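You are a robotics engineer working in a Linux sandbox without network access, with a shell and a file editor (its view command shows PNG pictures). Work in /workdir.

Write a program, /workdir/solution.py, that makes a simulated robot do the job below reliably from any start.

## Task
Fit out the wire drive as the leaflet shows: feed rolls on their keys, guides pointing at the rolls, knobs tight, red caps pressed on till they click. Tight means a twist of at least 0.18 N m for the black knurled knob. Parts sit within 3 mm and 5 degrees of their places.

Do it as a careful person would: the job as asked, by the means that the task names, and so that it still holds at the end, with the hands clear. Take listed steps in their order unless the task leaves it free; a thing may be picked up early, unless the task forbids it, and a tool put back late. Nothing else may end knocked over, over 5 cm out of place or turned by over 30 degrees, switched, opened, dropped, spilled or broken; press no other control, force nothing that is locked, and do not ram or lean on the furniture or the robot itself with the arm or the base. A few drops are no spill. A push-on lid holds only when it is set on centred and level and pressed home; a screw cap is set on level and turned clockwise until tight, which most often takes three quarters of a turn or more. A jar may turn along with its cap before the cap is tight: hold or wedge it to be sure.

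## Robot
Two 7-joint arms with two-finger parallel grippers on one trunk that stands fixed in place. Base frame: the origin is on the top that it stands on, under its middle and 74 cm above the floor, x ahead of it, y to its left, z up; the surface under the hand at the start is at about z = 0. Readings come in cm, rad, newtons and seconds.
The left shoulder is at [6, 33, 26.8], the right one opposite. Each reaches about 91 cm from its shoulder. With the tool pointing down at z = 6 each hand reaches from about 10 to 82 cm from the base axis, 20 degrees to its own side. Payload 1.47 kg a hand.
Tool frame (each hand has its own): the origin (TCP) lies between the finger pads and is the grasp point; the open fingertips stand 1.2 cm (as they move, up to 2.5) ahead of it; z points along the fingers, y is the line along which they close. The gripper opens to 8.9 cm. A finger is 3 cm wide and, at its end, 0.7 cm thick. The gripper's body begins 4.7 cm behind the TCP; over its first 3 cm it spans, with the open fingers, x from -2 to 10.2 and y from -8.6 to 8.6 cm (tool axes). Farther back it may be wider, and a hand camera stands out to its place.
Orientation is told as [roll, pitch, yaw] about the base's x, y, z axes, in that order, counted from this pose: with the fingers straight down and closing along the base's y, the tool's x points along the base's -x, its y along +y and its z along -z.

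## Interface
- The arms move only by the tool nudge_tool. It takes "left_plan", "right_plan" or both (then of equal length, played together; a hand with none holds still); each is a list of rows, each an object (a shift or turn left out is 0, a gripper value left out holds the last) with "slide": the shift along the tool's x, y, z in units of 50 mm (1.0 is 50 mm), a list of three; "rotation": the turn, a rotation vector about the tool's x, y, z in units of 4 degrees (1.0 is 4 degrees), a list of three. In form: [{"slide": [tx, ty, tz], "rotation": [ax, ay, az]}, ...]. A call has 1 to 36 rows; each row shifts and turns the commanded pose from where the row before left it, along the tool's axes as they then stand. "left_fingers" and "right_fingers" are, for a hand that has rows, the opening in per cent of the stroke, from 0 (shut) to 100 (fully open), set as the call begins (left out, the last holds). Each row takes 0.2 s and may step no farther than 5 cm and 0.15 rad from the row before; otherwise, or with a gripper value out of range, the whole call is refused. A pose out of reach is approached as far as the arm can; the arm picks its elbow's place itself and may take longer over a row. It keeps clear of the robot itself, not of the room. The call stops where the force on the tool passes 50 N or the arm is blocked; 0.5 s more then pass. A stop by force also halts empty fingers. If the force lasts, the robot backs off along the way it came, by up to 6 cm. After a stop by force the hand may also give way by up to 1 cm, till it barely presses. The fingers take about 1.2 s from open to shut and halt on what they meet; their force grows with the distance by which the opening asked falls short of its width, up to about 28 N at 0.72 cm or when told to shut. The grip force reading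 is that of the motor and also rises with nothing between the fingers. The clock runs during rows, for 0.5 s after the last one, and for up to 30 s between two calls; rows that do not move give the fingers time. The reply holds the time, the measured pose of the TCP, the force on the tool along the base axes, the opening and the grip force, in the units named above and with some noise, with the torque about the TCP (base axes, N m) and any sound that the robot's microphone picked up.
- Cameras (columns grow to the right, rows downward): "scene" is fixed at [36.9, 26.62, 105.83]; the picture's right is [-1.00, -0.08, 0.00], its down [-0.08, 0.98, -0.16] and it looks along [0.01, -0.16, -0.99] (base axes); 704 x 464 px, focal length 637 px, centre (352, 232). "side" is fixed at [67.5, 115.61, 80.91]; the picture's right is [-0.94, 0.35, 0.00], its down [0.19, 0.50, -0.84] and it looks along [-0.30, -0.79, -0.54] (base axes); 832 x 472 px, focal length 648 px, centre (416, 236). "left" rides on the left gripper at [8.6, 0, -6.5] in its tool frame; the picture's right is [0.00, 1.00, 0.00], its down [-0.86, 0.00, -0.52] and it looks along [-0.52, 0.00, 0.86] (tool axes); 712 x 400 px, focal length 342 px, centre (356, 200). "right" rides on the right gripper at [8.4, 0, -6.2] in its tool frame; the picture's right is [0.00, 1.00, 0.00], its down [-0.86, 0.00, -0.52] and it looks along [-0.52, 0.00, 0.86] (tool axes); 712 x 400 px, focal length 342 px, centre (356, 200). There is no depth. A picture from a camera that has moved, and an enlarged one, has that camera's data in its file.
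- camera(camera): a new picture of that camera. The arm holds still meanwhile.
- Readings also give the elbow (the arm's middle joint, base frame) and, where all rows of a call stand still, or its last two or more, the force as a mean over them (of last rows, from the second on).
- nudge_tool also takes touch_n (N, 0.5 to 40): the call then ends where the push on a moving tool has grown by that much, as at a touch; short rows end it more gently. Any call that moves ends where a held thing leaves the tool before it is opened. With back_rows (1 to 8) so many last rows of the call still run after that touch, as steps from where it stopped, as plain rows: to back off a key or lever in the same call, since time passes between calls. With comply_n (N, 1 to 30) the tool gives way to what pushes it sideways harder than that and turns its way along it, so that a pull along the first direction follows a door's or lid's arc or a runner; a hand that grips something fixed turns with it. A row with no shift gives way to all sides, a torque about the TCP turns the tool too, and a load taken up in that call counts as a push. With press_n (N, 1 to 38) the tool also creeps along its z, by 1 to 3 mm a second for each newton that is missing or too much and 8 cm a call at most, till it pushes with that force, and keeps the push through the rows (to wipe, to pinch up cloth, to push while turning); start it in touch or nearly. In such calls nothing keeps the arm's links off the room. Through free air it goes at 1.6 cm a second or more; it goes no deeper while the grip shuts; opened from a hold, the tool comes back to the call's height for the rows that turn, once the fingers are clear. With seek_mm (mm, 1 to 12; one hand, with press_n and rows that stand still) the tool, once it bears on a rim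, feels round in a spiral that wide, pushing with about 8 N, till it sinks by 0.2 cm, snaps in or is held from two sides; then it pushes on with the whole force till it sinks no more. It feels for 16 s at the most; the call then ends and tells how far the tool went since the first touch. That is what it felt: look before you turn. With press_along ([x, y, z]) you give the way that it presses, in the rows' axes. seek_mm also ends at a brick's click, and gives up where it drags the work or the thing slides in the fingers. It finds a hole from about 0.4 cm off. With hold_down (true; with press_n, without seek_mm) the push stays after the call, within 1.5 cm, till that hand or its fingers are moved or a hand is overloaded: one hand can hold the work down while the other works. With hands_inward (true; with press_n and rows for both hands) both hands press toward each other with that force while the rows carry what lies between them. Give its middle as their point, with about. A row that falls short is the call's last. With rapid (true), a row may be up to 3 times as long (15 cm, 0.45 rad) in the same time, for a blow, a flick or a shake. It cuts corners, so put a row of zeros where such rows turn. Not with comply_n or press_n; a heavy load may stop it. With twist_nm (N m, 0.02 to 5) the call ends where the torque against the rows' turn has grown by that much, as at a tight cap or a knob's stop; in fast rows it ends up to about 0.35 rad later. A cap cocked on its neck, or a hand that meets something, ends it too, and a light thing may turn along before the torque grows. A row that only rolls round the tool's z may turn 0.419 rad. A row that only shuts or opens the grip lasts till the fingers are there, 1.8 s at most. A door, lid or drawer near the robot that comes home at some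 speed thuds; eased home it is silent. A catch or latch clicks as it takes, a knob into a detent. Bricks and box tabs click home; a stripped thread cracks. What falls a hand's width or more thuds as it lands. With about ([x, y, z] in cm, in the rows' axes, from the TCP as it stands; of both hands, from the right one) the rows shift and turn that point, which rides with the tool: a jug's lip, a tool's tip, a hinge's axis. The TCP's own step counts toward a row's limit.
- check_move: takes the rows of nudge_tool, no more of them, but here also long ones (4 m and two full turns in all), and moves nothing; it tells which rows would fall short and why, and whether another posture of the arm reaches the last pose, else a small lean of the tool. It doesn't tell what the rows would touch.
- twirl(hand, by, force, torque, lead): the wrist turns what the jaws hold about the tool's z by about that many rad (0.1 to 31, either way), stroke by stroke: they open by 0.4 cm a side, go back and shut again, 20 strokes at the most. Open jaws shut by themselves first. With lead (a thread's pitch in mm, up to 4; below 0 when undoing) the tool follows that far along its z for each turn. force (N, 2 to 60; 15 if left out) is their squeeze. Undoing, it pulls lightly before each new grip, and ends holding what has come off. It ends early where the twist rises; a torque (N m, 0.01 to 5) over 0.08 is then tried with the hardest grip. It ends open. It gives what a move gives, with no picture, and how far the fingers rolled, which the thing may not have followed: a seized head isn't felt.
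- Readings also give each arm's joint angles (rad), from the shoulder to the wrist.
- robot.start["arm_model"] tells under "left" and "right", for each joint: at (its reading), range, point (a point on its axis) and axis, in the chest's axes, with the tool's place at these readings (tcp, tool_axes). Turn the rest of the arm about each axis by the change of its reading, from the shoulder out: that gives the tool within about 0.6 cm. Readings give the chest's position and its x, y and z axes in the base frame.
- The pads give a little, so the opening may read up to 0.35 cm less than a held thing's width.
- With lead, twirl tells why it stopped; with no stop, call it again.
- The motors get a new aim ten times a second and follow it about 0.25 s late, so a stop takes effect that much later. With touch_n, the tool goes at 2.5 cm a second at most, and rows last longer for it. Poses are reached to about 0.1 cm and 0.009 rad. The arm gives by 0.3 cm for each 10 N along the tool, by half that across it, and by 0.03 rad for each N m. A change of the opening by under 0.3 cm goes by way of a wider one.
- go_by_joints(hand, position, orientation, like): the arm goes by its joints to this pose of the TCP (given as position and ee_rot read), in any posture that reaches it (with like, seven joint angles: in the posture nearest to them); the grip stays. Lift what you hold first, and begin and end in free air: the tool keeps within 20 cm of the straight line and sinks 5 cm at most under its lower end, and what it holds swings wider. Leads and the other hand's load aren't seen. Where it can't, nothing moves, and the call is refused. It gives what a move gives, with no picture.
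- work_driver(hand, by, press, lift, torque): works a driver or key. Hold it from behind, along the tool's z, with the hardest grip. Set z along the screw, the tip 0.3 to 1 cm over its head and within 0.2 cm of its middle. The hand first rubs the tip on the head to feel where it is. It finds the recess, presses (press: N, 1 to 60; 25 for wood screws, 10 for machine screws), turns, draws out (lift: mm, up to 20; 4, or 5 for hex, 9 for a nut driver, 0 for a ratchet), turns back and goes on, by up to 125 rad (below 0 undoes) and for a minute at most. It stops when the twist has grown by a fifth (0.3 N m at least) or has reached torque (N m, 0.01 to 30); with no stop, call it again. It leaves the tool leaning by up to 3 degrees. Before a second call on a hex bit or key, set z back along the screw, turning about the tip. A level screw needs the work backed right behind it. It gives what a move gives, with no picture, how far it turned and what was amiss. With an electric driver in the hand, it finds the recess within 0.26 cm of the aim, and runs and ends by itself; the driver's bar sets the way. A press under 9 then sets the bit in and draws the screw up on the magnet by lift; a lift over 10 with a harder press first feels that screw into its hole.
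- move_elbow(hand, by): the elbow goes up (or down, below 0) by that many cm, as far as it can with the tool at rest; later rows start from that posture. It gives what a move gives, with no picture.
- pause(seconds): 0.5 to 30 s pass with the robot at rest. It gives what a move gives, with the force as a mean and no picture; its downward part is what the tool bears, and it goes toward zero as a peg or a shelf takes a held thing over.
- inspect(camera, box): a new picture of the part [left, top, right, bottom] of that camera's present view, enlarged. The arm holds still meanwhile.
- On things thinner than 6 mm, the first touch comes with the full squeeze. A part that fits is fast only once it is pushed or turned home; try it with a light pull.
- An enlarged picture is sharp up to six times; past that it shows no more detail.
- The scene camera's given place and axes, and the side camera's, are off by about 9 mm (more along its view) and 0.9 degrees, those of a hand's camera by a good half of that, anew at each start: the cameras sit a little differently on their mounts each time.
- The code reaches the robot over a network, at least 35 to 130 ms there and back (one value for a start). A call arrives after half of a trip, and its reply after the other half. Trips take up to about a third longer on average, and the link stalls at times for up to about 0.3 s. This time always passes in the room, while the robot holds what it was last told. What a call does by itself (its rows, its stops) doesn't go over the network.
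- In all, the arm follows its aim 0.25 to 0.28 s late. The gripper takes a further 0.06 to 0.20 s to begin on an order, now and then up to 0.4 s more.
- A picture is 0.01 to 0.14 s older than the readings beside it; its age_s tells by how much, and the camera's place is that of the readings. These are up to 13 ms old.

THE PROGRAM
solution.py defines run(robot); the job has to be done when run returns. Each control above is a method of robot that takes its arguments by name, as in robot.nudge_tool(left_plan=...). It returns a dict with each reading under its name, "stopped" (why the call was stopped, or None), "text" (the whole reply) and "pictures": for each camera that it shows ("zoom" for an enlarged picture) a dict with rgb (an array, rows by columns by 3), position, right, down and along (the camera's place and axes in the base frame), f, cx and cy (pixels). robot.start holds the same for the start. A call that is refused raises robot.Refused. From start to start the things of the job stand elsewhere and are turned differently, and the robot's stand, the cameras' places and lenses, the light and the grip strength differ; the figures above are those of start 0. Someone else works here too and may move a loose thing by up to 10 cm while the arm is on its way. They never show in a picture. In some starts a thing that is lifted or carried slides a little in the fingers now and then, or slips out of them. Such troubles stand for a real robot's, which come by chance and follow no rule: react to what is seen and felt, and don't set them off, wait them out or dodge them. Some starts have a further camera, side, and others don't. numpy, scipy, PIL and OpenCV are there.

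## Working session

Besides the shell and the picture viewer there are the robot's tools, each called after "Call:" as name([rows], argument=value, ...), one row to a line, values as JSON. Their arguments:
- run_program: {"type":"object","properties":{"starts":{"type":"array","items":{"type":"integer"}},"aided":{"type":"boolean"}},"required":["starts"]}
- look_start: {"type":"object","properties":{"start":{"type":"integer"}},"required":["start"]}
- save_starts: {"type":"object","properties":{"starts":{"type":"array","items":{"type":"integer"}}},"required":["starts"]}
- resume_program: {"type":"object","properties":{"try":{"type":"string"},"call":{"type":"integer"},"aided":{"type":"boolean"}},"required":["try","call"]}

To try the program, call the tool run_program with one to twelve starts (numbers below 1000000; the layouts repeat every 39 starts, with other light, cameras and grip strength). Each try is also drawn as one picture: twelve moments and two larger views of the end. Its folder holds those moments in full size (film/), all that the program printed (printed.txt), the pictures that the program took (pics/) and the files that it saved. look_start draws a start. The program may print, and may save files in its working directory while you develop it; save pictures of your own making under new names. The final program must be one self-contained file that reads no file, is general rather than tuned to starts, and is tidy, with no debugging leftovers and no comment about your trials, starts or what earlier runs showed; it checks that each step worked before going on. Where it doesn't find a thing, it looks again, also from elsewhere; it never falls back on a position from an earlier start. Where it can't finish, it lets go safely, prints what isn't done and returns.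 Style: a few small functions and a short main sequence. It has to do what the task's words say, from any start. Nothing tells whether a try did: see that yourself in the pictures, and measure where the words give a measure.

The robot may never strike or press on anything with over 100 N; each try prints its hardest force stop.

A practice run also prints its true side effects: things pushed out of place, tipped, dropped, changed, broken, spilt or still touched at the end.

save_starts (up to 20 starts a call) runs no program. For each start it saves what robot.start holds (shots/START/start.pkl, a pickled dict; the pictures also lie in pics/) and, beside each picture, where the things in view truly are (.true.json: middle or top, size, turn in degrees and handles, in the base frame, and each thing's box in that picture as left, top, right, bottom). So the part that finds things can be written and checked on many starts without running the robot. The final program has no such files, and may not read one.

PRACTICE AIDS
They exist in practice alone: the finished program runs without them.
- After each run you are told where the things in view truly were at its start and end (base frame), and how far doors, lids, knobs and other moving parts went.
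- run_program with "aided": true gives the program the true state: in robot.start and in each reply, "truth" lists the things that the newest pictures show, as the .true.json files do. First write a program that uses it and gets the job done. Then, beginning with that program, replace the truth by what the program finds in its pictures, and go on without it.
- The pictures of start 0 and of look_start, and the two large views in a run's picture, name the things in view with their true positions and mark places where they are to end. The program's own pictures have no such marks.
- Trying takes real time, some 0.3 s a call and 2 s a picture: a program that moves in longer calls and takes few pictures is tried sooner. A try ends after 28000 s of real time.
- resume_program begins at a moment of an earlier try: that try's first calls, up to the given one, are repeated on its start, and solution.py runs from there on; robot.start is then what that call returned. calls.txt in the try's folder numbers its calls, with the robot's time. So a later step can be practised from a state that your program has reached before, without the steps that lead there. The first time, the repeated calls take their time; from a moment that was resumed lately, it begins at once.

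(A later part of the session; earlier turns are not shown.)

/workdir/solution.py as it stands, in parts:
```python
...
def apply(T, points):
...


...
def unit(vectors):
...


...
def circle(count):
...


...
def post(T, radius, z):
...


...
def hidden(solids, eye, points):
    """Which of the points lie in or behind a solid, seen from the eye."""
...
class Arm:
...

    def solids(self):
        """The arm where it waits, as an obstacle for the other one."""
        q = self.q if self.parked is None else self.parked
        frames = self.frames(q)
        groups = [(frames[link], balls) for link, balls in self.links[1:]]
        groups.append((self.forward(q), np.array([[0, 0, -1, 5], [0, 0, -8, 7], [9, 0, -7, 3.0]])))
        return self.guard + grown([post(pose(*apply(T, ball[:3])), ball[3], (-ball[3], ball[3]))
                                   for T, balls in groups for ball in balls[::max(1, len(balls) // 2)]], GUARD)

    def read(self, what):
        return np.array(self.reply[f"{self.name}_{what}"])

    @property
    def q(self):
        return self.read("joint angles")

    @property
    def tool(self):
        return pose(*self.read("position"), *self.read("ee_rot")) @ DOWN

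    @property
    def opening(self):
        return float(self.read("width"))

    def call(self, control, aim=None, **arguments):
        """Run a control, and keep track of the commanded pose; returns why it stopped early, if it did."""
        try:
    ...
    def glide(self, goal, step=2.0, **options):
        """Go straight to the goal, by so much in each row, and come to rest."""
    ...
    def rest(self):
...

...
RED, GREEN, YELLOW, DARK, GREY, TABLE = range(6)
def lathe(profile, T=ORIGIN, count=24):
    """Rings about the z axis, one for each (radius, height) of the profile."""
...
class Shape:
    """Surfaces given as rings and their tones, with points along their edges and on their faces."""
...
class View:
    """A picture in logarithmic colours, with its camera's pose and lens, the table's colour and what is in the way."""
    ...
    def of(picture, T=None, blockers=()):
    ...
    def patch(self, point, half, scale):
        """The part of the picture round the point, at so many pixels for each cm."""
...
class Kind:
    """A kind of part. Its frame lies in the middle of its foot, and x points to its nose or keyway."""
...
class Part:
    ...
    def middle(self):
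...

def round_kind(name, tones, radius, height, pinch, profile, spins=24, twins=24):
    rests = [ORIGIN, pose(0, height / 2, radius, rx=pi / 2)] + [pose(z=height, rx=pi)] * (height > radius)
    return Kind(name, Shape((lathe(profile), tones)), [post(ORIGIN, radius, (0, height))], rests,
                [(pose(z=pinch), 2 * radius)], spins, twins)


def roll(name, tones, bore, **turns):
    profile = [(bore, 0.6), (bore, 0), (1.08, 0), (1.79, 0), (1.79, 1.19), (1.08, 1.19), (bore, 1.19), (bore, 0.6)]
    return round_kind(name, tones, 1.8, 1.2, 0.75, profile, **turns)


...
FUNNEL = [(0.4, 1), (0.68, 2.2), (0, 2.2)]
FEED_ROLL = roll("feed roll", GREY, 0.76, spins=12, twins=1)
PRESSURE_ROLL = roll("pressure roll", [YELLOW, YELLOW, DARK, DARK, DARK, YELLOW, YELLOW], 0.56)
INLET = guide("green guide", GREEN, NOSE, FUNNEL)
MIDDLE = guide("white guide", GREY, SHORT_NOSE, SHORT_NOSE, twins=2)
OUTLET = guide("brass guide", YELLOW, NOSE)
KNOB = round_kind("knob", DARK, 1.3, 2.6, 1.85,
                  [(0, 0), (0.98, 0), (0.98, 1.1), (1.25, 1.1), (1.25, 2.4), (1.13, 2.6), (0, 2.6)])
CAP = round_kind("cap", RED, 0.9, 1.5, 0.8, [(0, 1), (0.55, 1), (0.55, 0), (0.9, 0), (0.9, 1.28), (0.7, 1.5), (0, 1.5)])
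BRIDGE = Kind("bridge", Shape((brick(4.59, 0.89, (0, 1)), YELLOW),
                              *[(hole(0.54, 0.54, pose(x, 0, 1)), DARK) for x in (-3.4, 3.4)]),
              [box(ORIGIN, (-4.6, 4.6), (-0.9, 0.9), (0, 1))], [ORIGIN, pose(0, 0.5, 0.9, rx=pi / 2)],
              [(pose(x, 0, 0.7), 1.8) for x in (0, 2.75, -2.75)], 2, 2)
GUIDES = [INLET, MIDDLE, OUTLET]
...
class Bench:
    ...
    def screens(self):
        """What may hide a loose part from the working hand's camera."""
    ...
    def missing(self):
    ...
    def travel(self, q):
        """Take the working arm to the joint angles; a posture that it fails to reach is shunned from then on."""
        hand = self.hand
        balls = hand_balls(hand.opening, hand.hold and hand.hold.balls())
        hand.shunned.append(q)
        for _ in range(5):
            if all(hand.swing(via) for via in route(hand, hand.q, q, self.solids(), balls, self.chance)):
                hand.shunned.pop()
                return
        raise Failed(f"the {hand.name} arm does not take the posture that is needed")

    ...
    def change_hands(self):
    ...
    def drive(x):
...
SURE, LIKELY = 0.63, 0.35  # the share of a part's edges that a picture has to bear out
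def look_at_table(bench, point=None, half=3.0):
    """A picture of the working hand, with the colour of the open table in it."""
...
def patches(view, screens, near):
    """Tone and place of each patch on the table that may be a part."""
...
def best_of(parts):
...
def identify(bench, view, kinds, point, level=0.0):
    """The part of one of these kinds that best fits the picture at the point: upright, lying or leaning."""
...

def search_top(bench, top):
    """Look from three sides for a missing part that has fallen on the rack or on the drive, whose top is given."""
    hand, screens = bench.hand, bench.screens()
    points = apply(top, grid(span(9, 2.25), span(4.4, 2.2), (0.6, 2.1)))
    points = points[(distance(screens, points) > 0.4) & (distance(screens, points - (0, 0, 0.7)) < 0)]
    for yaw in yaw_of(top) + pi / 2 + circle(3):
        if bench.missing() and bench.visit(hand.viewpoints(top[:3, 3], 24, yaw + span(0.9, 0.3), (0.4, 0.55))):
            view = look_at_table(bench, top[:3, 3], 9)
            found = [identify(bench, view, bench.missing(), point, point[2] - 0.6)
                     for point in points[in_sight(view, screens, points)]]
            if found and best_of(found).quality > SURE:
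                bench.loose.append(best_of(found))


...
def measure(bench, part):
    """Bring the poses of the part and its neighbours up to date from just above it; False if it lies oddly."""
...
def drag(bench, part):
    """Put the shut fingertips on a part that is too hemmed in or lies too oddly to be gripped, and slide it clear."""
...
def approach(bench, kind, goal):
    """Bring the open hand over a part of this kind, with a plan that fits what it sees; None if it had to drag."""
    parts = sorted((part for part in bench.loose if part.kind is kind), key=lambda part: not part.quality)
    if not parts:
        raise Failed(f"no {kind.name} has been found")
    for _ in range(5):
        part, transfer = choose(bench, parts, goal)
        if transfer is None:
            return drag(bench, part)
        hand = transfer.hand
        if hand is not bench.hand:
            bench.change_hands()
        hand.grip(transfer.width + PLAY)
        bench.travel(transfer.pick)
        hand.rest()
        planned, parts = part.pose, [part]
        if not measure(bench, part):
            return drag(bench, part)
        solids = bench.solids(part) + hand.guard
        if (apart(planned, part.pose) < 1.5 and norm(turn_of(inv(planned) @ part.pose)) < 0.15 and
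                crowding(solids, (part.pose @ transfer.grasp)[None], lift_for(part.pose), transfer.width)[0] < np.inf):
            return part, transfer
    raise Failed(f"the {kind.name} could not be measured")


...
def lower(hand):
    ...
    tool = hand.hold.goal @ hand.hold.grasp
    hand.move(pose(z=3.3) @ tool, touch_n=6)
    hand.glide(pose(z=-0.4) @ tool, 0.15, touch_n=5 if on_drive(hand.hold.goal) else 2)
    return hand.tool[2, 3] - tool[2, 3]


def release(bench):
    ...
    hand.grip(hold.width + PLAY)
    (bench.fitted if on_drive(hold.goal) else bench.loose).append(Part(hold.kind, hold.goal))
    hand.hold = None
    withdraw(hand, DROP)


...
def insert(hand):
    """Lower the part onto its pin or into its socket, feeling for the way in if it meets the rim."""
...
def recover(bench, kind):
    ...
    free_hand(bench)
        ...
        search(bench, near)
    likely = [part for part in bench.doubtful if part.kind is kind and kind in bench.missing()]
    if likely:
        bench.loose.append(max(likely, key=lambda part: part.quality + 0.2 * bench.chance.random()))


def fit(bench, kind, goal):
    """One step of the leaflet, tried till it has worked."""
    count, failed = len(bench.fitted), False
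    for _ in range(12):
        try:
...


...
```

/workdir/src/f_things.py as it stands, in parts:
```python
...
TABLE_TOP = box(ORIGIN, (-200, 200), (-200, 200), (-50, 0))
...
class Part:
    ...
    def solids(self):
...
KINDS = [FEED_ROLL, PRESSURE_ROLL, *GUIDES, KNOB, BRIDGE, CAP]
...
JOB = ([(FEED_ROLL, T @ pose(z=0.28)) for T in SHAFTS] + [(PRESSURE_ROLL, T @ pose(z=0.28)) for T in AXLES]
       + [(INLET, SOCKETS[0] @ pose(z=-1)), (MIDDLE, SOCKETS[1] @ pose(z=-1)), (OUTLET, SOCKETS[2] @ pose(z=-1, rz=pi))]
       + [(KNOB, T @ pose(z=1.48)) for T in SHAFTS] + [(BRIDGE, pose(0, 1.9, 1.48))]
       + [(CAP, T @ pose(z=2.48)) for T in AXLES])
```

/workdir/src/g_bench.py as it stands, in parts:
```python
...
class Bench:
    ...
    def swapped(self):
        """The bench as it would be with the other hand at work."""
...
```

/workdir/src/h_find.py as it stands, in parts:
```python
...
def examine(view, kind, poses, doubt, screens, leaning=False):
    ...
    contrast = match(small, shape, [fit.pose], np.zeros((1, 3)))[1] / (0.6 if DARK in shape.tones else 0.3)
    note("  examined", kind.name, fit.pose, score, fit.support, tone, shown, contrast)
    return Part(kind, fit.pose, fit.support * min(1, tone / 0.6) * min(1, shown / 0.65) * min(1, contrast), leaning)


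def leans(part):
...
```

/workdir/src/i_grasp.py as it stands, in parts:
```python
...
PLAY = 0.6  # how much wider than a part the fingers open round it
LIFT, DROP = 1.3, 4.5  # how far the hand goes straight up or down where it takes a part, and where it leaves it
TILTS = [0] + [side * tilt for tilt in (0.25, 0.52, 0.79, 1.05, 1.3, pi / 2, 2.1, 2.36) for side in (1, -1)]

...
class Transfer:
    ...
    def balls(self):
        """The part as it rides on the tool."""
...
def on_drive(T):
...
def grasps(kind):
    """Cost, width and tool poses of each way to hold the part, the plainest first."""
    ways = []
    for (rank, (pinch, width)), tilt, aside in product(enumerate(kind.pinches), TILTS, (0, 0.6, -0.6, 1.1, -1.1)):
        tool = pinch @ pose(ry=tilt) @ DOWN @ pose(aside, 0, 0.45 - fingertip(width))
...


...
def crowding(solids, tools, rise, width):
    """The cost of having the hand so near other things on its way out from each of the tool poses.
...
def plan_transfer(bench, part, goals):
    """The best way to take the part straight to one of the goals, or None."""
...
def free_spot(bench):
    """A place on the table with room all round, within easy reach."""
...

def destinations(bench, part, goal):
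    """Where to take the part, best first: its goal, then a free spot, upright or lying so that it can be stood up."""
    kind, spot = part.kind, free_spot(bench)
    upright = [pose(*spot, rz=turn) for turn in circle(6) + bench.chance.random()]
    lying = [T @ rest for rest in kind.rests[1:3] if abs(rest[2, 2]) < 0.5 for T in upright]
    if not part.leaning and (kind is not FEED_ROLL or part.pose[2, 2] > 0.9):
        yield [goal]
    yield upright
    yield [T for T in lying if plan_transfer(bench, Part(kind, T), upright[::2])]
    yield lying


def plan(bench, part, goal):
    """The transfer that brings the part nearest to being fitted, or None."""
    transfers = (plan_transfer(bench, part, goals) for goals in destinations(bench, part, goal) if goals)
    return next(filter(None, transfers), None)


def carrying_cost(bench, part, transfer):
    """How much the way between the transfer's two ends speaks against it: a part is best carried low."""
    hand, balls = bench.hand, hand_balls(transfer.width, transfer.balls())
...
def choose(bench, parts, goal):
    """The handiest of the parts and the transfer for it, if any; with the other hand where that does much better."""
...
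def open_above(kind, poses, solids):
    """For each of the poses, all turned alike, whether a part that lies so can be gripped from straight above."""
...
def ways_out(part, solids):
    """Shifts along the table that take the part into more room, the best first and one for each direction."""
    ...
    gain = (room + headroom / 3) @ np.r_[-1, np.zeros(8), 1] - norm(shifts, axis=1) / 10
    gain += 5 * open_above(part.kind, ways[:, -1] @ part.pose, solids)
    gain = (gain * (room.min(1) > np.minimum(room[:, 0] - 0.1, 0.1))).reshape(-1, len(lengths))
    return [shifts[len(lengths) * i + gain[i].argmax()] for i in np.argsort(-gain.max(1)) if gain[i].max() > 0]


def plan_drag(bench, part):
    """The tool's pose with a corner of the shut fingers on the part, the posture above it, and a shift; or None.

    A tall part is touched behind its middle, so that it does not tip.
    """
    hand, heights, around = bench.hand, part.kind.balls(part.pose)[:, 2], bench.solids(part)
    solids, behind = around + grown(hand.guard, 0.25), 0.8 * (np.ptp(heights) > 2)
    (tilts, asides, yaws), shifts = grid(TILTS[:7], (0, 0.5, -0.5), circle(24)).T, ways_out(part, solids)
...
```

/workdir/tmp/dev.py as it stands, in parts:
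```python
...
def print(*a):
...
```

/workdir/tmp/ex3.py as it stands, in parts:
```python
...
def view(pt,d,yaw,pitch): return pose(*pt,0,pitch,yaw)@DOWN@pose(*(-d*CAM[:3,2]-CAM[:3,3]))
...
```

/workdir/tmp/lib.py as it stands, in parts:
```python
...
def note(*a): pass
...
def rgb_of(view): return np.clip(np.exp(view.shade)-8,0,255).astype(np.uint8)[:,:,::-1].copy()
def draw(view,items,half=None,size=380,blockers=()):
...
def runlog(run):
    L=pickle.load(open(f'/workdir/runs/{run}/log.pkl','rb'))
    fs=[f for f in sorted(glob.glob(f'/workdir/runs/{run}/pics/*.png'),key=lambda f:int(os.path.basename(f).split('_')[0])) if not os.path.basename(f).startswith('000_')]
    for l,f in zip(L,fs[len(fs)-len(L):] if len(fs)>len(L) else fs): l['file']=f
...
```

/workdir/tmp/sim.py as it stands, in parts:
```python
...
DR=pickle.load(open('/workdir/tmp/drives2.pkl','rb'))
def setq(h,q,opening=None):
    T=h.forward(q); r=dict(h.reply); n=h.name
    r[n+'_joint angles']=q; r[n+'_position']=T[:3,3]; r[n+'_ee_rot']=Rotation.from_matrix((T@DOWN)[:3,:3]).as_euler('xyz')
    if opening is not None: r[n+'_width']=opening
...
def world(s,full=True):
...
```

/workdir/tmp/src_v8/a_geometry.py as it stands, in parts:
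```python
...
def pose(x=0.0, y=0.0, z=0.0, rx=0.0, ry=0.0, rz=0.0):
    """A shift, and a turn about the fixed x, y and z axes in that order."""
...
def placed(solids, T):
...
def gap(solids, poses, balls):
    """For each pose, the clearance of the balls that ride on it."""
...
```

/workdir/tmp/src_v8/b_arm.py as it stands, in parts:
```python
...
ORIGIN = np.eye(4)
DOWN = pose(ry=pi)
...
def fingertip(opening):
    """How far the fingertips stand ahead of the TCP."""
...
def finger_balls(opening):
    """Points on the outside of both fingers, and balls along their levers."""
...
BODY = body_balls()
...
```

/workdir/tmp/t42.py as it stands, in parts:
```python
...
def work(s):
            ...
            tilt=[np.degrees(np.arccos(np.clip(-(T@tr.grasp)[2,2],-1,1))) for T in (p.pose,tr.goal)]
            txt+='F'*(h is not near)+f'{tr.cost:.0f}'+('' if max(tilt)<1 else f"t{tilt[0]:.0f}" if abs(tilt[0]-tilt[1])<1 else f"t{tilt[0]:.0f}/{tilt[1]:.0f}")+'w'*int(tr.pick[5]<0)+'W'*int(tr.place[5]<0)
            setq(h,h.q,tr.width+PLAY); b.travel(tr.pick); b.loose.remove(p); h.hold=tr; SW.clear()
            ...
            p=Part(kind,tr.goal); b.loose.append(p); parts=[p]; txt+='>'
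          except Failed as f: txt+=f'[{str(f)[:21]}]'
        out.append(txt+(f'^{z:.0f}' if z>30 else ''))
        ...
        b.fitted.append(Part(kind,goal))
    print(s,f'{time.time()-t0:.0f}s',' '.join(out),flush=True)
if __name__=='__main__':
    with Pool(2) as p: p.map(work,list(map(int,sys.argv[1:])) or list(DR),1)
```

View /workdir/tmp/o.png

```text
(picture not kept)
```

```bash
cd /workdir; cmp solution.py tmp/final_v8.py && echo same; export OMP_NUM_THREADS=1; cat > tmp/t43.py <<'E'
from sim import *
import lib
def pics(run): return sorted(glob.glob(f'/workdir/runs/{run}/pics/*.png'),key=lambda f:int(os.path.basename(f).split('_')[0]))
def load(b,f):
    j=json.load(open(f[:-4]+'.json')); j['rgb']=cv2.imread(f)[:,:,::-1]; v=View.of(j); b.hand.look=lambda *a:v
    return look_at_table(b)
def centred(f,P,tol=.12):
    j=json.load(open(f[:-4]+'.json')); d=P-j['position']; z=d@j['along']
    u=j['cx']+j['f']*(d@j['right'])/z; v=j['cy']+j['f']*(d@j['down'])/z; h,w=cv2.imread(f).shape[:2]
    return z>0 and z<60 and abs(u/w-.5)<tol and abs(v/h-.5)<tol*1.0
if __name__=='__main__':
  lib.note=lambda *a: print('     ',a[1],'score %.2f support %.2f tone %.2f shown %.2f contrast %.2f'%a[3:]) if a[4]>.6 else None
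  ims=[]
  for run,s,P,kind in (('036_start1030',1030,(33.4,-5.4,.6),FEED_ROLL),('034_start1010',1010,(63.3,-35.5,1.8),MIDDLE),('036_start1027',1027,(34.7,-57.8,1.8),MIDDLE)):
    b=world(s%39 if s%39!=35 else 2); b.loose=[]; P=np.array(P)
    for f in pics(run):
        if 'zoom' in f and centred(f,P,.25):
            v=load(b,f); p=identify(b,v,[kind],P); print(run,os.path.basename(f),round(p.quality,2),np.exp(v.table).round()-8)
            im=draw(v,[(kind.shape,p.pose)],3.5,200); cv2.putText(im,os.path.basename(f)[:5]+' %.2f'%p.quality,(2,12),0,.45,(0,0,255)); ims.append(im)
        elif kind is MIDDLE and 'zoom' not in f and centred(f,P,.48):
            v=load(b,f); hit=[t for t,q in patches(v,b.screens(),b.drive[:3,3]) if norm(q-P)<3]; print(run,os.path.basename(f),'patch',hit)
            im=rgb_of(v.patch(P,5,20)); cv2.putText(im,os.path.basename(f)[:5]+str(hit),(2,12),0,.45,(0,0,255)); ims.append(im)
  ims=(ims+[ims[0]*0]*36)[:36]
  cv2.imwrite('/workdir/tmp/o.png',np.vstack([np.hstack(ims[i:i+6]) for i in range(0,36,6)]))
E
cd tmp; python3 t43.py
```

```text
same
      feed roll score 0.78 support 0.84 tone 0.86 shown 1.00 contrast 2.45
036_start1030 228_zoom.png 0.84 [143. 151. 142.]
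      feed roll score 0.67 support 0.84 tone 0.61 shown 1.00 contrast 2.33
036_start1030 233_zoom.png 0.84 [152. 161. 151.]
034_start1010 000_left.png patch []
034_start1010 000_right.png patch [4]
034_start1010 064_right.png patch [4]
034_start1010 104_right.png patch [3, 4, 4]
034_start1010 106_zoom.png 0.33 [169. 172. 157.]
034_start1010 141_right.png patch [4]
034_start1010 192_right.png patch [3, 4, 4]
034_start1010 193_zoom.png 0.37 [176. 179. 163.]
034_start1010 380_left.png patch [4]
034_start1010 381_zoom.png 0.57 [175. 181. 164.]
034_start1010 392_right.png patch [4]
      white guide score 0.51 support 0.63 tone 0.68 shown 1.00 contrast 1.42
034_start1010 393_zoom.png 0.63 [166. 169. 153.]
034_start1010 415_right.png patch []
034_start1010 569_right.png patch []
036_start1027 000_right.png patch [4]
036_start1027 074_right.png patch [4]
036_start1027 109_right.png patch [4]
036_start1027 116_zoom.png 0.39 [144. 154. 141.]
036_start1027 138_right.png patch [4, 4]
      white guide score 0.38 support 0.91 tone 0.37 shown 1.00 contrast 1.32
      white guide score 0.33 support 0.63 tone 0.36 shown 1.00 contrast 1.03
036_start1027 142_zoom.png 0.56 [180. 192. 176.]
036_start1027 157_right.png patch [4, 4]
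      white guide score 0.39 support 0.89 tone 0.41 shown 1.00 contrast 1.29
036_start1027 158_zoom.png 0.6 [166. 177. 162.]
      white guide score 0.40 support 0.90 tone 0.43 shown 1.00 contrast 1.31
036_start1027 159_zoom.png 0.64 [176. 188. 172.]
036_start1027 214_right.png patch [4]
036_start1027 262_left.png patch []
036_start1027 272_left.png patch []
036_start1027 393_left.png patch [4]
036_start1027 422_left.png patch [4]
      white guide score 0.39 support 0.90 tone 0.42 shown 1.00 contrast 1.29
036_start1027 424_zoom.png 0.63 [170. 169. 143.]
036_start1027 470_right.png patch [4]
      white guide score 0.37 support 0.89 tone 0.36 shown 1.00 contrast 1.29
036_start1027 472_zoom.png 0.54 [195. 207. 190.]
      white guide score 0.37 support 0.89 tone 0.34 shown 1.00 contrast 1.29
036_start1027 473_zoom.png 0.5 [165. 176. 161.]
036_start1027 478_right.png patch [4]
      white guide score 0.39 support 0.66 tone 0.41 shown 1.00 contrast 1.30
036_start1027 481_zoom.png 0.45 [181. 192. 175.]
      white guide score 0.38 support 0.67 tone 0.37 shown 1.00 contrast 1.29
036_start1027 483_zoom.png 0.41 [182. 194. 177.]
036_start1027 493_right.png patch [4]
      white guide score 0.39 support 0.88 tone 0.42 shown 1.00 contrast 1.32
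036_start1027 495_zoom.png 0.62 [175. 187. 170.]
036_start1027 515_right.png patch [4, 4]
      white guide score 0.39 support 0.94 tone 0.32 shown 1.00 contrast 1.46
036_start1027 517_zoom.png 0.5 [173. 184. 169.]
      white guide score 0.39 support 0.90 tone 0.32 shown 1.00 contrast 1.49
036_start1027 518_zoom.png 0.48 [161. 171. 157.]
036_start1027 535_right.png patch [4]
      white guide score 0.40 support 0.93 tone 0.37 shown 1.00 contrast 1.45
036_start1027 536_zoom.png 0.57 [137. 147. 134.]
036_start1027 541_right.png patch [4, 4]
      white guide score 0.53 support 0.69 tone 0.61 shown 0.99 contrast 1.64
      white guide score 0.54 support 0.65 tone 0.79 shown 1.00 contrast 1.46
036_start1027 542_zoom.png 0.69 [176. 187. 171.]
036_start1027 567_right.png patch []
036_start1027 717_right.png patch [3]
```

View /workdir/tmp/o.png

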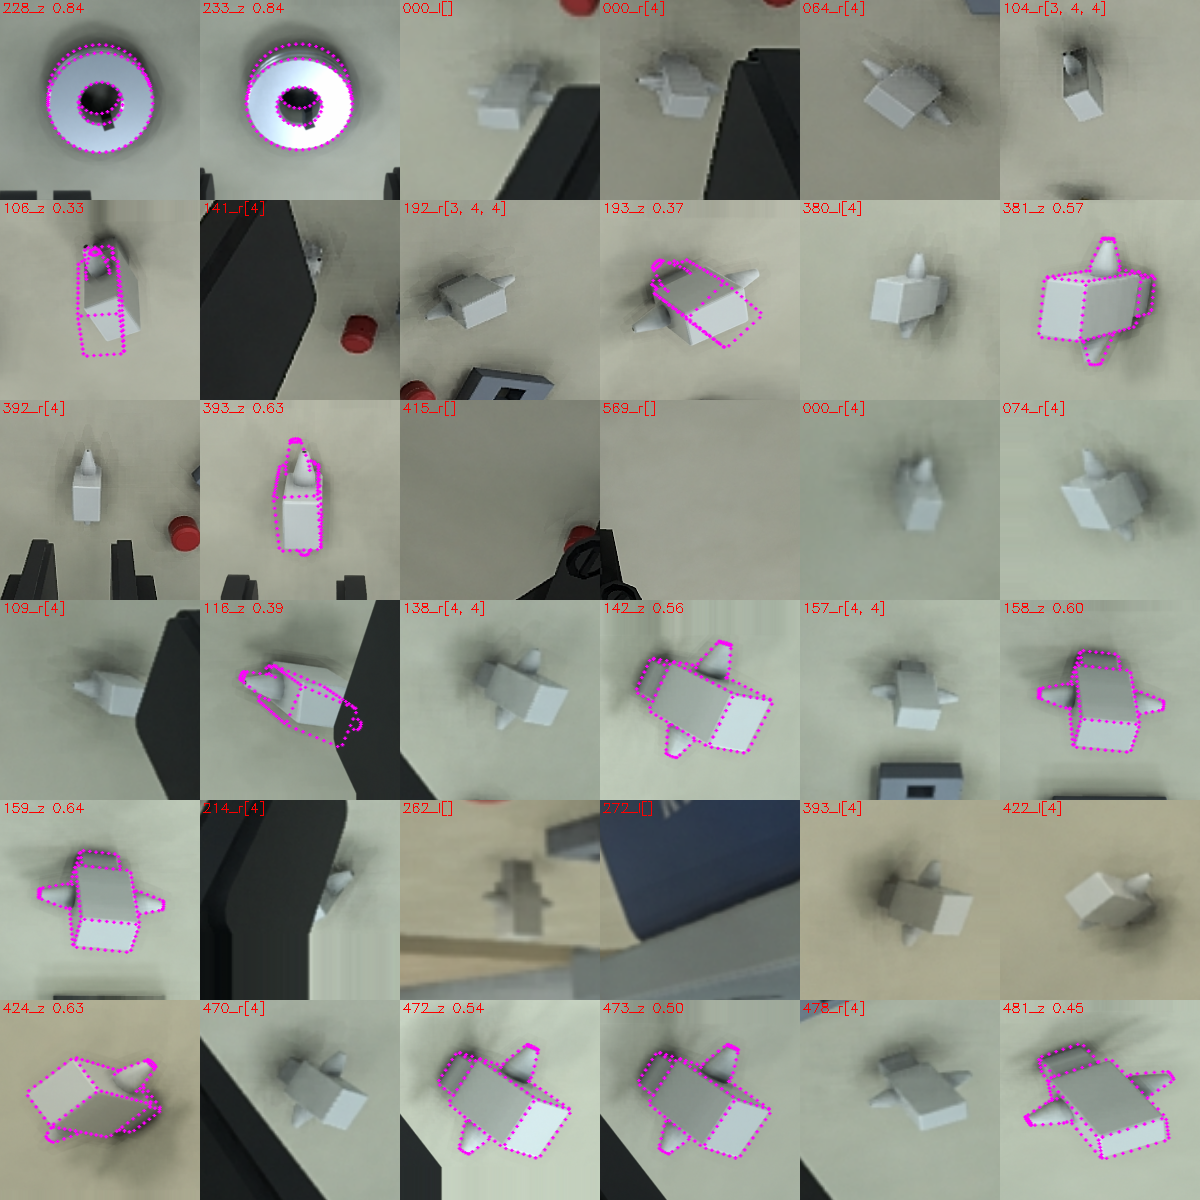

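```bash
cd /workdir; export OMP_NUM_THREADS=1; cat > tmp/t44.py <<'E'
from sim import *
import warnings; warnings.simplefilter('ignore')
b=world(16)
b.loose=[p for p in b.loose if p.kind is not FEED_ROLL]; b.fitted.append(Part(FEED_ROLL,b.drive@JOB[0][1]))
p=Part(FEED_ROLL,pose(33.4,-5.4,1.2,rx=pi)); b.loose.append(p); goal=b.drive@JOB[1][1]
for bb in (b,b.swapped()):
  print(bb.hand.name,free_spot(bb))
  for goals in destinations(bb,p,goal):
    t=time.time(); tr=goals and plan_transfer(bb,p,goals); print(len(goals),tr and (tr.cost,six(tr.grasp)),time.time()-t)
print(ways_out(p,b.solids(p)))
for c,w,tools in grasps(FEED_ROLL):
    a=np.isfinite(crowding(b.solids(p),p.pose@tools,LIFT,w)).sum(); T=pose(*free_spot(b))
    if a: print(six(tools[0]),a,np.isfinite(crowding([TABLE_TOP,TABLE_TOP],T@FEED_ROLL.rests[1]@tools,DROP,w)).sum())
E
cd tmp; python3 t44.py; grep -l "keyway 0.00\|keyway 0.01[0-5]" ../runs/*/trace.txt
```

```text
right [18.757  7.415 -0.   ]
6 None 0.14014935493469238
0 [] 2.6226043701171875e-06
6 None 0.10942339897155762
left [18.757  7.415 -0.   ]
6 None 0.10953903198242188
0 [] 2.384185791015625e-06
6 None 0.10702776908874512
[]
../runs/015_start0/trace.txt
../runs/015_start3/trace.txt
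../runs/020_start28/trace.txt
../runs/020_start30/trace.txt
../runs/020_start5/trace.txt
../runs/020_start7/trace.txt
../runs/020_start8/trace.txt
../runs/020_start9/trace.txt
../runs/021_start10/trace.txt
../runs/021_start18/trace.txt
../runs/021_start2/trace.txt
../runs/021_start31/trace.txt
../runs/021_start8/trace.txt
../runs/022_start39/trace.txt
../runs/022_start40/trace.txt
../runs/022_start50/trace.txt
../runs/022_start53/trace.txt
../runs/022_start54/trace.txt
../runs/022_start55/trace.txt
../runs/022_start59/trace.txt
```

```bash
cd /workdir; export OMP_NUM_THREADS=1; cat > tmp/t45.py <<'E'
from sim import *
import warnings; warnings.simplefilter('ignore')
for kind in KINDS:
    rests=kind.rests+[pose(z=1.2,rx=pi)]*(kind is FEED_ROLL)
    print(kind.name,len(rests))
    ok=[]
    for c,w,tools in grasps(kind):
        f=tuple(i for i,r in enumerate(rests) if np.isfinite(crowding([TABLE_TOP,TABLE_TOP]+placed(kind.solids[1:],r),r@tools,LIFT,w)).any())
        if f: ok.append((f,round(c,1)))
    d={}
    for f,c in ok: d.setdefault(f,[]).append(c)
    for f in d: print('    ',f,len(d[f]),d[f][:4])
E
cd tmp; python3 t45.py
```

```text
feed roll 3
     (0,) 11 [0.0, 0.9, 0.9, 1.7]
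     (1,) 45 [2.1, 3.0, 3.2, 3.7]
pressure roll 2
     (0,) 11 [0.0, 0.9, 0.9, 1.7]
     (1,) 45 [2.1, 3.0, 3.2, 3.7]
green guide 4
     (0,) 102 [0.0, 0.8, 0.9, 0.9]
     (1, 2) 20 [2.4, 3.2, 3.3, 3.3]
     (0, 1, 2) 1 [5.3]
     (3,) 5 [9.3, 9.4, 10.1, 10.3]
white guide 4
     (0,) 102 [0.0, 0.8, 0.9, 0.9]
     (1, 2) 20 [2.4, 3.2, 3.3, 3.3]
     (0, 1, 2) 1 [5.3]
     (3,) 5 [9.3, 9.4, 10.1, 10.3]
brass guide 5
     (0,) 97 [0.0, 0.8, 0.9, 0.9]
     (1, 2) 20 [2.4, 3.2, 3.3, 3.3]
     (0, 4) 5 [3.7, 4.5, 5.9, 6.0]
     (4,) 103 [4.8, 5.1, 5.1, 5.2]
     (0, 1, 2) 1 [5.3]
     (3,) 5 [9.3, 9.4, 10.1, 10.3]
knob 3
     (0,) 28 [0.0, 0.9, 0.9, 1.0]
     (0, 1) 3 [3.0, 3.7, 4.2]
     (1,) 35 [4.1, 4.2, 4.8, 5.1]
     (2,) 2 [10.1, 11.1]
bridge 2
     (0,) 24 [0.0, 0.8, 0.9, 0.9]
cap 3
     (0,) 13 [0.0, 0.9, 0.9, 1.7]
     (1,) 21 [3.7, 4.8, 5.9, 5.9]
     (2,) 1 [10.1]
```

```bash
cd /workdir; export OMP_NUM_THREADS=1; cat > tmp/t46.py <<'E'
from sim import *
kind=FEED_ROLL; pinch,w=kind.pinches[0]
for tilt in (0.52,.79,1.05,1.3,-.52,-.79,-1.05):
  for aside in (-1.1,1.1):
    tool = pinch @ pose(ry=tilt) @ DOWN @ pose(aside, 0, 0.45 - fingertip(w))
    print(tilt,aside,[(gap([TABLE_TOP],r@pose(rz=s)@tool,finger_balls(w)).round(2).item(),gap([TABLE_TOP],r@pose(rz=s)@tool,BODY).round(2).item()) for r,s in ((ORIGIN,0),(kind.rests[1],pi/2),(kind.rests[1],-pi/2))])
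E
cd tmp; python3 t46.py; diff <(grep -n -A12 "^def crowding" src_v6a/i_grasp.py) <(grep -n -A12 "^def crowding" ../src/i_grasp.py) | head -5; ls -d src_*
```

```text
0.52 -1.1 [(-0.93, 3.0), (1.23, -3.12), (-3.32, -10.5)]
0.52 1.1 [(0.16, 3.0), (-0.68, -5.02), (-1.41, -8.59)]
0.79 -1.1 [(-1.41, 3.0), (1.2, 0.2), (-4.16, -13.52)]
0.79 1.1 [(0.15, 3.0), (-0.35, -1.35), (-2.61, -11.97)]
1.05 -1.1 [(-1.73, 0.24), (1.21, 3.0), (-4.6, -15.65)]
1.05 1.1 [(0.18, 2.15), (0.12, 2.23), (-3.5, -14.55)]
1.3 -1.1 [(-1.88, -2.89), (1.26, 3.0), (-4.63, -16.83)]
1.3 1.1 [(0.24, -0.77), (0.67, 3.0), (-4.04, -16.25)]
-0.52 -1.1 [(0.16, 2.28), (-1.41, -12.34), (-0.68, 1.28)]
-0.52 1.1 [(-0.93, 1.19), (-3.32, -14.25), (1.23, 3.0)]
-0.79 -1.1 [(0.15, -0.97), (-2.61, -13.0), (-0.35, 3.0)]
-0.79 1.1 [(-1.41, -2.53), (-4.16, -14.55), (1.2, 3.0)]
-1.05 -1.1 [(0.18, -4.16), (-3.5, -14.55), (0.12, 3.0)]
-1.05 1.1 [(-1.73, -6.06), (-4.6, -15.65), (1.21, 3.0)]
1,13c1,13
< 48:def crowding(solids, tools, rise, width):
< 49-    """The cost of having the hand so near other things on its way out from each of the tool poses."""
< 50-    cost, fingers, slope = np.full(len(tools), np.inf), finger_balls(width + PLAY), np.abs(tools[:, 2, 1])
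< 51-    free = (slope < 0.5) & (gap([TABLE_TOP], tools, hand_balls(width)) > 0.12)
src_v1
src_v2
src_v3
src_v4
src_v5
src_v6a
src_v7
src_v8
```

```bash
cd /workdir; export OMP_NUM_THREADS=1; python3 - <<'E'
import sys,re; sys.path.insert(0,'tmp'); from sub import sub
sub('f','''def round_kind(name, tones, radius, height, pinch, profile, spins=24, twins=24):
    rests = [ORIGIN, pose(0, height / 2, radius, rx=pi / 2)] + [pose(z=height, rx=pi)] * (height > radius)
    return Kind(name, Shape((lathe(profile), tones)), [post(ORIGIN, radius, (0, height))], rests,
                [(pose(z=pinch), 2 * radius)], spins, twins)
''','''def round_kind(name, tones, radius, height, pinches, profile, spins=24, twins=24):
    rests = [ORIGIN, pose(0, height / 2, radius, rx=pi / 2)] + [pose(z=height, rx=pi)] * (height > radius)
    return Kind(name, Shape((lathe(profile), tones)), [post(ORIGIN, radius, (0, height))], rests,
                [(pose(z=z), 2 * radius) for z in pinches], spins, twins)
''')
sub('f','def roll(name, tones, bore, **turns):','def roll(name, tones, bore, pinches, **turns):')
sub('f','round_kind(name, tones, 1.8, 1.2, 0.75, profile','round_kind(name, tones, 1.8, 1.2, pinches, profile')
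sub('f','GREY, 0.76, spins=12','GREY, 0.76, [0.75, 0.45], spins=12')
sub('f','YELLOW, YELLOW], 0.56)','YELLOW, YELLOW], 0.56, [0.75])')
sub('f','1.3, 2.6, 1.85,','1.3, 2.6, [1.85],')
sub('f','''CAP = round_kind("cap", RED, 0.9, 1.5, 0.8, [(0, 1)''','''CAP = round_kind("cap", RED, 0.9, 1.5, [0.8],
                 [(0, 1)''')
sub('f','''    def solids(self):
        return placed(self.kind.solids, self.pose)
''','''    @property
    def upright(self):
        return self.pose[2, 2] > 0.9

    def solids(self):
        return placed(self.kind.solids, self.pose)
''')
sub('i','''TILTS = [0] + [side * tilt for tilt in (0.25, 0.52, 0.79, 1.05, 1.3, pi / 2, 2.1, 2.36) for side in (1, -1)]''',
'''TILTS = [0, *[side * tilt for tilt in (0.25, 0.52, 0.79, 1.05, 1.3, pi / 2, 2.09, 2.36) for side in (1, -1)], pi]''')
sub('i','(0, 0.6, -0.6, 1.1, -1.1)','(0, 0.6, -0.6, 1.08, -1.08)')
s=open('src/i_grasp.py').read()
a=s.index('def destinations'); b=s.index('def plan(bench')
s=s[:a]+'''def destinations(bench, part, goal):
    """Where to take the part, best first: its goal, or a free spot, upright or lying so that it can be stood up.

    The raised poses are for tilted fingers, which meet the table just before the part does.
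    """
    kind, spot = part.kind, free_spot(bench)
    upright = [pose(*spot, rz=turn) for turn in circle(6) + bench.chance.random()]
    lying = [T @ rest for rest in kind.rests[1:3] if abs(rest[2, 2]) < 0.5 for T in upright]
    if not part.leaning and (kind is not FEED_ROLL or part.upright):
        yield [goal]
    for height in (0, 0.55):
        yield [pose(z=height) @ T for T in upright]
    handy = [T for T in lying if plan_transfer(bench, Part(kind, T), [goal, *upright[::2]])]
    for poses, height in product((handy, lying), (0, 0.55, 1)):
        yield [pose(z=height) @ T for T in poses]
    if kind not in GUIDES:
        yield [T @ pose(*-part.middle[:2], -part.foot) @ part.pose for T in upright]


'''+s[b:]
open('src/i_grasp.py','w').write(s)
sub('i','''    gain += 5 * open_above(part.kind, ways[:, -1] @ part.pose, solids)
''','''    gain += 5 * open_above(part.kind, ways[:, -1] @ part.pose, solids) + np.abs(unit(shifts) @ part.pose[:3, 2]) / 2
''')
sub('i','''    A tall part is touched behind its middle, so that it does not tip.
''','''    A tall part that stands upright is touched behind its middle, so that it does not tip.
''')
sub('i','0.8 * (np.ptp(heights) > 2)','0.8 * (part.upright and np.ptp(heights) > 2)')
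sub('j','''    hand.glide(pose(z=-0.4) @ tool, 0.15, touch_n=5 if on_drive(hand.hold.goal) else 2)
''','''    beyond, force = (0.4, 5) if on_drive(hand.hold.goal) else (1.3, 2)
    hand.glide(pose(z=-beyond) @ tool, 0.15, touch_n=force)
''')
sub('j','''    (bench.fitted if on_drive(hold.goal) else bench.loose).append(Part(hold.kind, hold.goal))
    hand.hold = None
''','''    part, hand.hold = Part(hold.kind, hold.goal), None
    if on_drive(part.pose):
        bench.fitted.append(part)
    else:
        bench.loose.append(Part(part.kind, pose(z=-part.foot) @ part.pose))
''')
sub('j','''    for _ in range(5):
        part, transfer = choose''','''    for attempt in range(6):
        part, transfer = choose''')
sub('j','''        if not measure(bench, part):
            return drag(bench, part)
''','''        if not measure(bench, part):
            hand.shunned.append(transfer.pick)
            if attempt:
                return drag(bench, part)
            continue
''')
sub('j','''    likely = [part for part in bench.doubtful if part.kind is kind and kind in bench.missing()]
    if likely:
        bench.loose.append(max(likely, key=lambda part: part.quality + 0.2 * bench.chance.random()))
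''','''    likely = [part for part in bench.doubtful + bench.loose if part.kind is kind and part.quality <= SURE]
    if likely and kind in bench.missing():
        part = max(likely, key=lambda part: max(part.quality, 0.5) + 0.2 * bench.chance.random())
        if part not in bench.loose:
            bench.loose.append(part)
''')
sub('j','for _ in range(12):','for _ in range(16):')
sub('h','''    note("  examined", kind.name, fit.pose, score, fit.support, tone, shown, contrast)
    return Part(kind, fit.pose, fit.support * min(1, tone / 0.6) * min(1, shown / 0.65) * min(1, contrast), leaning)
''','''    note("  examined", kind.name, fit.pose, score, fit.support, tone, shown, contrast)
    tone /= 0.35 if kind is MIDDLE else 0.6  # white faces in the shade take on the table's colour
    return Part(kind, fit.pose, fit.support * min(1, tone) * min(1, shown / 0.65) * min(1, contrast), leaning)
''')
sub('h','''def search_top(bench, top):''','''def mistaken(bench, view, part):
    """Whether the part is just a fitted one of its kind, taken to be nearer than it is."""
    return any(other.kind is part.kind and hidden(part.solids(), view.eye, other.middle) for other in bench.fitted)


def search_top(bench, top):''')
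sub('h','''            if found and best_of(found).quality > SURE:''','''            found = [part for part in found if part.quality > SURE and not mistaken(bench, view, part)]
            if found:''')
E
./final.sh; cp tmp/final_v8.py solution.py; cd tmp; python3 t45.py; cat > t47.py <<'E'
from sim import *
from multiprocessing import Pool
import warnings; warnings.simplefilter('ignore')
def work(seed):
    rng=np.random.default_rng(seed); s=int(rng.choice(list(DR))); b=world(s); n=int(rng.integers(12)); t0=time.time()
    for i,(kind,seat) in enumerate(JOB[:n+1]):
        ps=[p for p in b.loose if p.kind is kind]
        if ps: b.loose.remove(ps[0]); src=ps[0].middle
        elif i==n: return
        if i<n: b.fitted.append(Part(kind,b.drive@seat))
    goal=b.drive@seat; rests=kind.rests+[pose(z=1.2,rx=pi)]*(kind is FEED_ROLL)
    r=int(rng.integers(1,len(rests))) if rng.random()<.85 else 0
    for _ in range(999):
        xy=src[:2]+(goal[:2,3]-src[:2])*rng.random()+rng.normal(0,4,2)
        p=Part(kind,pose(*xy,rz=rng.uniform(0,6.3))@rests[r])
        if gap(b.solids()[1:]+b.hand.column,ORIGIN,kind.balls(p.pose))>0.05: break
    b.loose.append(p); txt=''; start=apply(inv(b.drive),p.middle)[:2].round(1),p.middle[:2].round(1)
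    for k in range(8):
          try:
            p,tr=choose(b,[p],goal)
            if not tr:
                if not plan_drag(b,p): b.change_hands()
                h=b.hand; w=plan_drag(b,p)
                if not w: txt+='[STUCK]'; break
                tool,q,shift=w; setq(h,h.q,0); b.travel(q); p.pose=pose(*shift)@p.pose
                txt+="[drag]"
                if kind is BRIDGE and not p.upright or kind in GUIDES and p.pose[2,2]<-.9: txt+='topple'; break
                continue
            if tr.hand is not b.hand: b.change_hands()
            h=b.hand
            tilt=[np.degrees(np.arccos(np.clip(-(T@tr.grasp)[2,2],-1,1))) for T in (p.pose,tr.goal)]
            txt+=f'{tr.cost:.0f}'+('' if max(tilt)<1 else f"t{tilt[0]:.0f}/{tilt[1]:.0f}")
            setq(h,h.q,tr.width+PLAY); b.travel(tr.pick); b.loose.remove(p); h.hold=tr
            try: b.travel(tr.place)
            except Failed: b.loose.append(p); raise
            finally: h.hold=None
            if on_drive(tr.goal): break
            p=Part(kind,tr.goal); txt+='^'*int(p.foot>.1)+'>'; p.pose=pose(z=-p.foot)@p.pose; b.loose.append(p)
          except Failed as f: txt+=f'[{str(f)[:21]}]'
    else: txt+=' LOOP'
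    print(seed,'L',s,kind.name,r,*start,f'{time.time()-t0:.0f}s',txt,flush=True)
if __name__=='__main__':
    a=list(map(int,sys.argv[2:]))
    with Pool(2) as p: p.map(work,range(*a) if sys.argv[1]=='r' else a,1)
E
timeout 540 python3 t47.py r 0 60
```

```text
1786 solution.py
feed roll 3
     (0,) 10 [0.0, 0.9, 0.9, 1.6]
     (1,) 96 [2.1, 2.9, 3.0, 3.2]
     (0, 1) 1 [5.8]
     (1, 2) 1 [10.8]
     (2,) 6 [11.9, 13.4, 14.3, 14.3]
pressure roll 2
     (0,) 10 [0.0, 0.9, 0.9, 1.6]
     (1,) 48 [2.1, 3.0, 3.2, 3.7]
     (0, 1) 1 [5.8]
green guide 4
     (0,) 103 [0.0, 0.8, 0.9, 0.9]
     (1, 2) 26 [2.4, 3.2, 3.3, 3.3]
     (3,) 10 [9.3, 9.4, 10.0, 10.3]
white guide 4
     (0,) 103 [0.0, 0.8, 0.9, 0.9]
     (1, 2) 26 [2.4, 3.2, 3.3, 3.3]
     (3,) 10 [9.3, 9.4, 10.0, 10.3]
brass guide 5
     (0,) 98 [0.0, 0.8, 0.9, 0.9]
     (1, 2) 26 [2.4, 3.2, 3.3, 3.3]
     (0, 4) 5 [3.7, 4.5, 5.9, 6.0]
     (4,) 103 [4.8, 5.1, 5.1, 5.2]
     (3,) 10 [9.3, 9.4, 10.0, 10.3]
knob 3
     (0,) 28 [0.0, 0.9, 0.9, 1.0]
     (0, 1) 3 [3.0, 3.7, 4.2]
     (1,) 35 [4.1, 4.2, 4.8, 5.1]
     (2,) 7 [10.0, 11.1, 12.6, 13.5]
bridge 2
     (0,) 21 [0.0, 0.8, 0.9, 0.9]
cap 3
     (0,) 13 [0.0, 0.9, 0.9, 1.6]
     (1,) 21 [3.7, 4.8, 5.8, 5.8]
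     (2,) 5 [12.6, 13.5, 13.5, 14.2]
1 L 17 brass guide 0 [20.1 10.4] [ 54.4 -30.5] 0s 2
0 L 32 knob 1 [ -4.5 -10.5] [28.6 34.4] 3s 11t60/30>1
2 L 31 pressure roll 1 [-12.7   0.7] [17.4 -0.2] 24s 23t30/0>8t60/30^>1
3 L 30 feed roll 1 [-34.1 -18.3] [44.2 53.8] 24s 12t30/60>2
5 L 25 bridge 1 [ -5. -12.] [ 14.5 -14.9] 12s [drag]topple
6 L 16 brass guide 4 [20.8  2.4] [ 49.2 -36.7] 47s [drag]15t30/60>3
4 L 27 cap 2 [18.7 -5.6] [ 42.2 -33.8] 62s 18>18>18>18>18>18>18>18> LOOP
7 L 36 knob 0 [-0.2 -7.8] [ 23.7 -24.7] 3s 4
9 L 16 cap 1 [ 6.3 17.4] [ 49.7 -15.9] 1s 12t0/90
8 L 27 pressure roll 0 [-9.7 -9.9] [ 19.1 -16.7] 3s 6t14/14
11 L 5 feed roll 2 [-27.2 -25. ] [-11.   -8.2] 35s 17t60/60>19t60/30>10t60/30^>2
12 L 23 pressure roll 0 [-24.4   8.5] [21.6 -0.4] 0s 2
13 L 34 cap 0 [15.  -4.4] [ 27.2 -35.1] 2s 2
14 L 5 bridge 1 [-14.  -4.] [13.1 -2.6] 11s [drag]topple
15 L 36 knob 1 [24.2 -6.5] [ 24.9 -49.1] 7s 16t61/30>2
16 L 20 brass guide 4 [28.3 11.5] [ 61.  -28.6] 3s 12t60/30>2
10 L 29 cap 2 [12.5  3.8] [ 35.3 -37.4] 62s 22>18>18>18>18>18>18>18> LOOP
17 L 28 cap 1 [10.5 -8.2] [ 23.3 -35.6] 26s [drag]16t30/30>9t60/30[there is no clear way]11t0/90
18 L 33 green guide 3 [-10.4  10.5] [ 42.1 -14.5] 26s [drag]topple
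19 L 22 white guide 0 [12.7 -0.6] [ 26.1 -32.8] 16s 8t45/45
21 L 11 bridge 1 [-13.9   8.9] [49.  20.4] 12s [drag]topple
20 L 33 pressure roll 1 [-21.5  -3.5] [28.1 -3.5] 31s 12t30/30>10t30/30>10t16/74
23 L 1 knob 1 [ 25.9 -13.2] [ 41.8 -44.3] 7s 9t60/30>1
24 L 14 pressure roll 1 [-22.4   1.1] [10.7  7. ] 1s 10t16/74
22 L 29 green guide 3 [ 8.5 10. ] [ 41.5 -33.4] 25s [drag]topple
25 L 19 feed roll 1 [-16.9  -0.9] [ 20.2 -12.5] 35s 15t30/30>9t60/30^>2
27 L 0 knob 2 [16.1 -0.6] [21.1  5.7] 6s 17t60/30^>11t30/60^>1
28 L 25 cap 0 [-4.8  7. ] [ 33.5 -15.3] 17s [drag]3
29 L 36 feed roll 1 [ -7.1 -16.3] [ 15.1 -17.8] 1s 12t30/60>2
30 L 4 pressure roll 1 [-14.3  -1.3] [42.  34.6] 28s 12>9t16/74
31 L 20 cap 2 [ 6.6 10.1] [ 44.8 -14.2] 70s 21>18>18>18>18>18>18>18> LOOP
32 L 33 feed roll 1 [-12.1  -7.6] [ 24.  -12.8] 37s 15t30/30>9t60/30^>3
33 L 33 white guide 3 [ 8.1 10.5] [ 42.1 -33. ] 26s [drag]topple
34 L 2 feed roll 0 [ -0.7 -12.9] [ 23.2 -32.2] 8s 5
26 L 32 white guide 2 [27.7  6.4] [17.7 -0.3] 223s 18>8>8>8>8>8>8>8> LOOP
36 L 14 pressure roll 1 [-12.1  -4.1] [14.3 -3.9] 13s [drag]10t16/74
37 L 6 knob 1 [ -0.6 -12.6] [24.5 25.9] 7s 13t30/60>1
35 L 3 green guide 3 [-3.1 -8.6] [ 24.7 -20.4] 26s [drag]topple
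39 L 38 brass guide 4 [21.2  1.2] [ 32.5 -46.2] 19s 12t60/30>3
40 L 21 knob 1 [ 27.5 -19.6] [ 12.  -52.6] 10s 15>10t60/30>3
```

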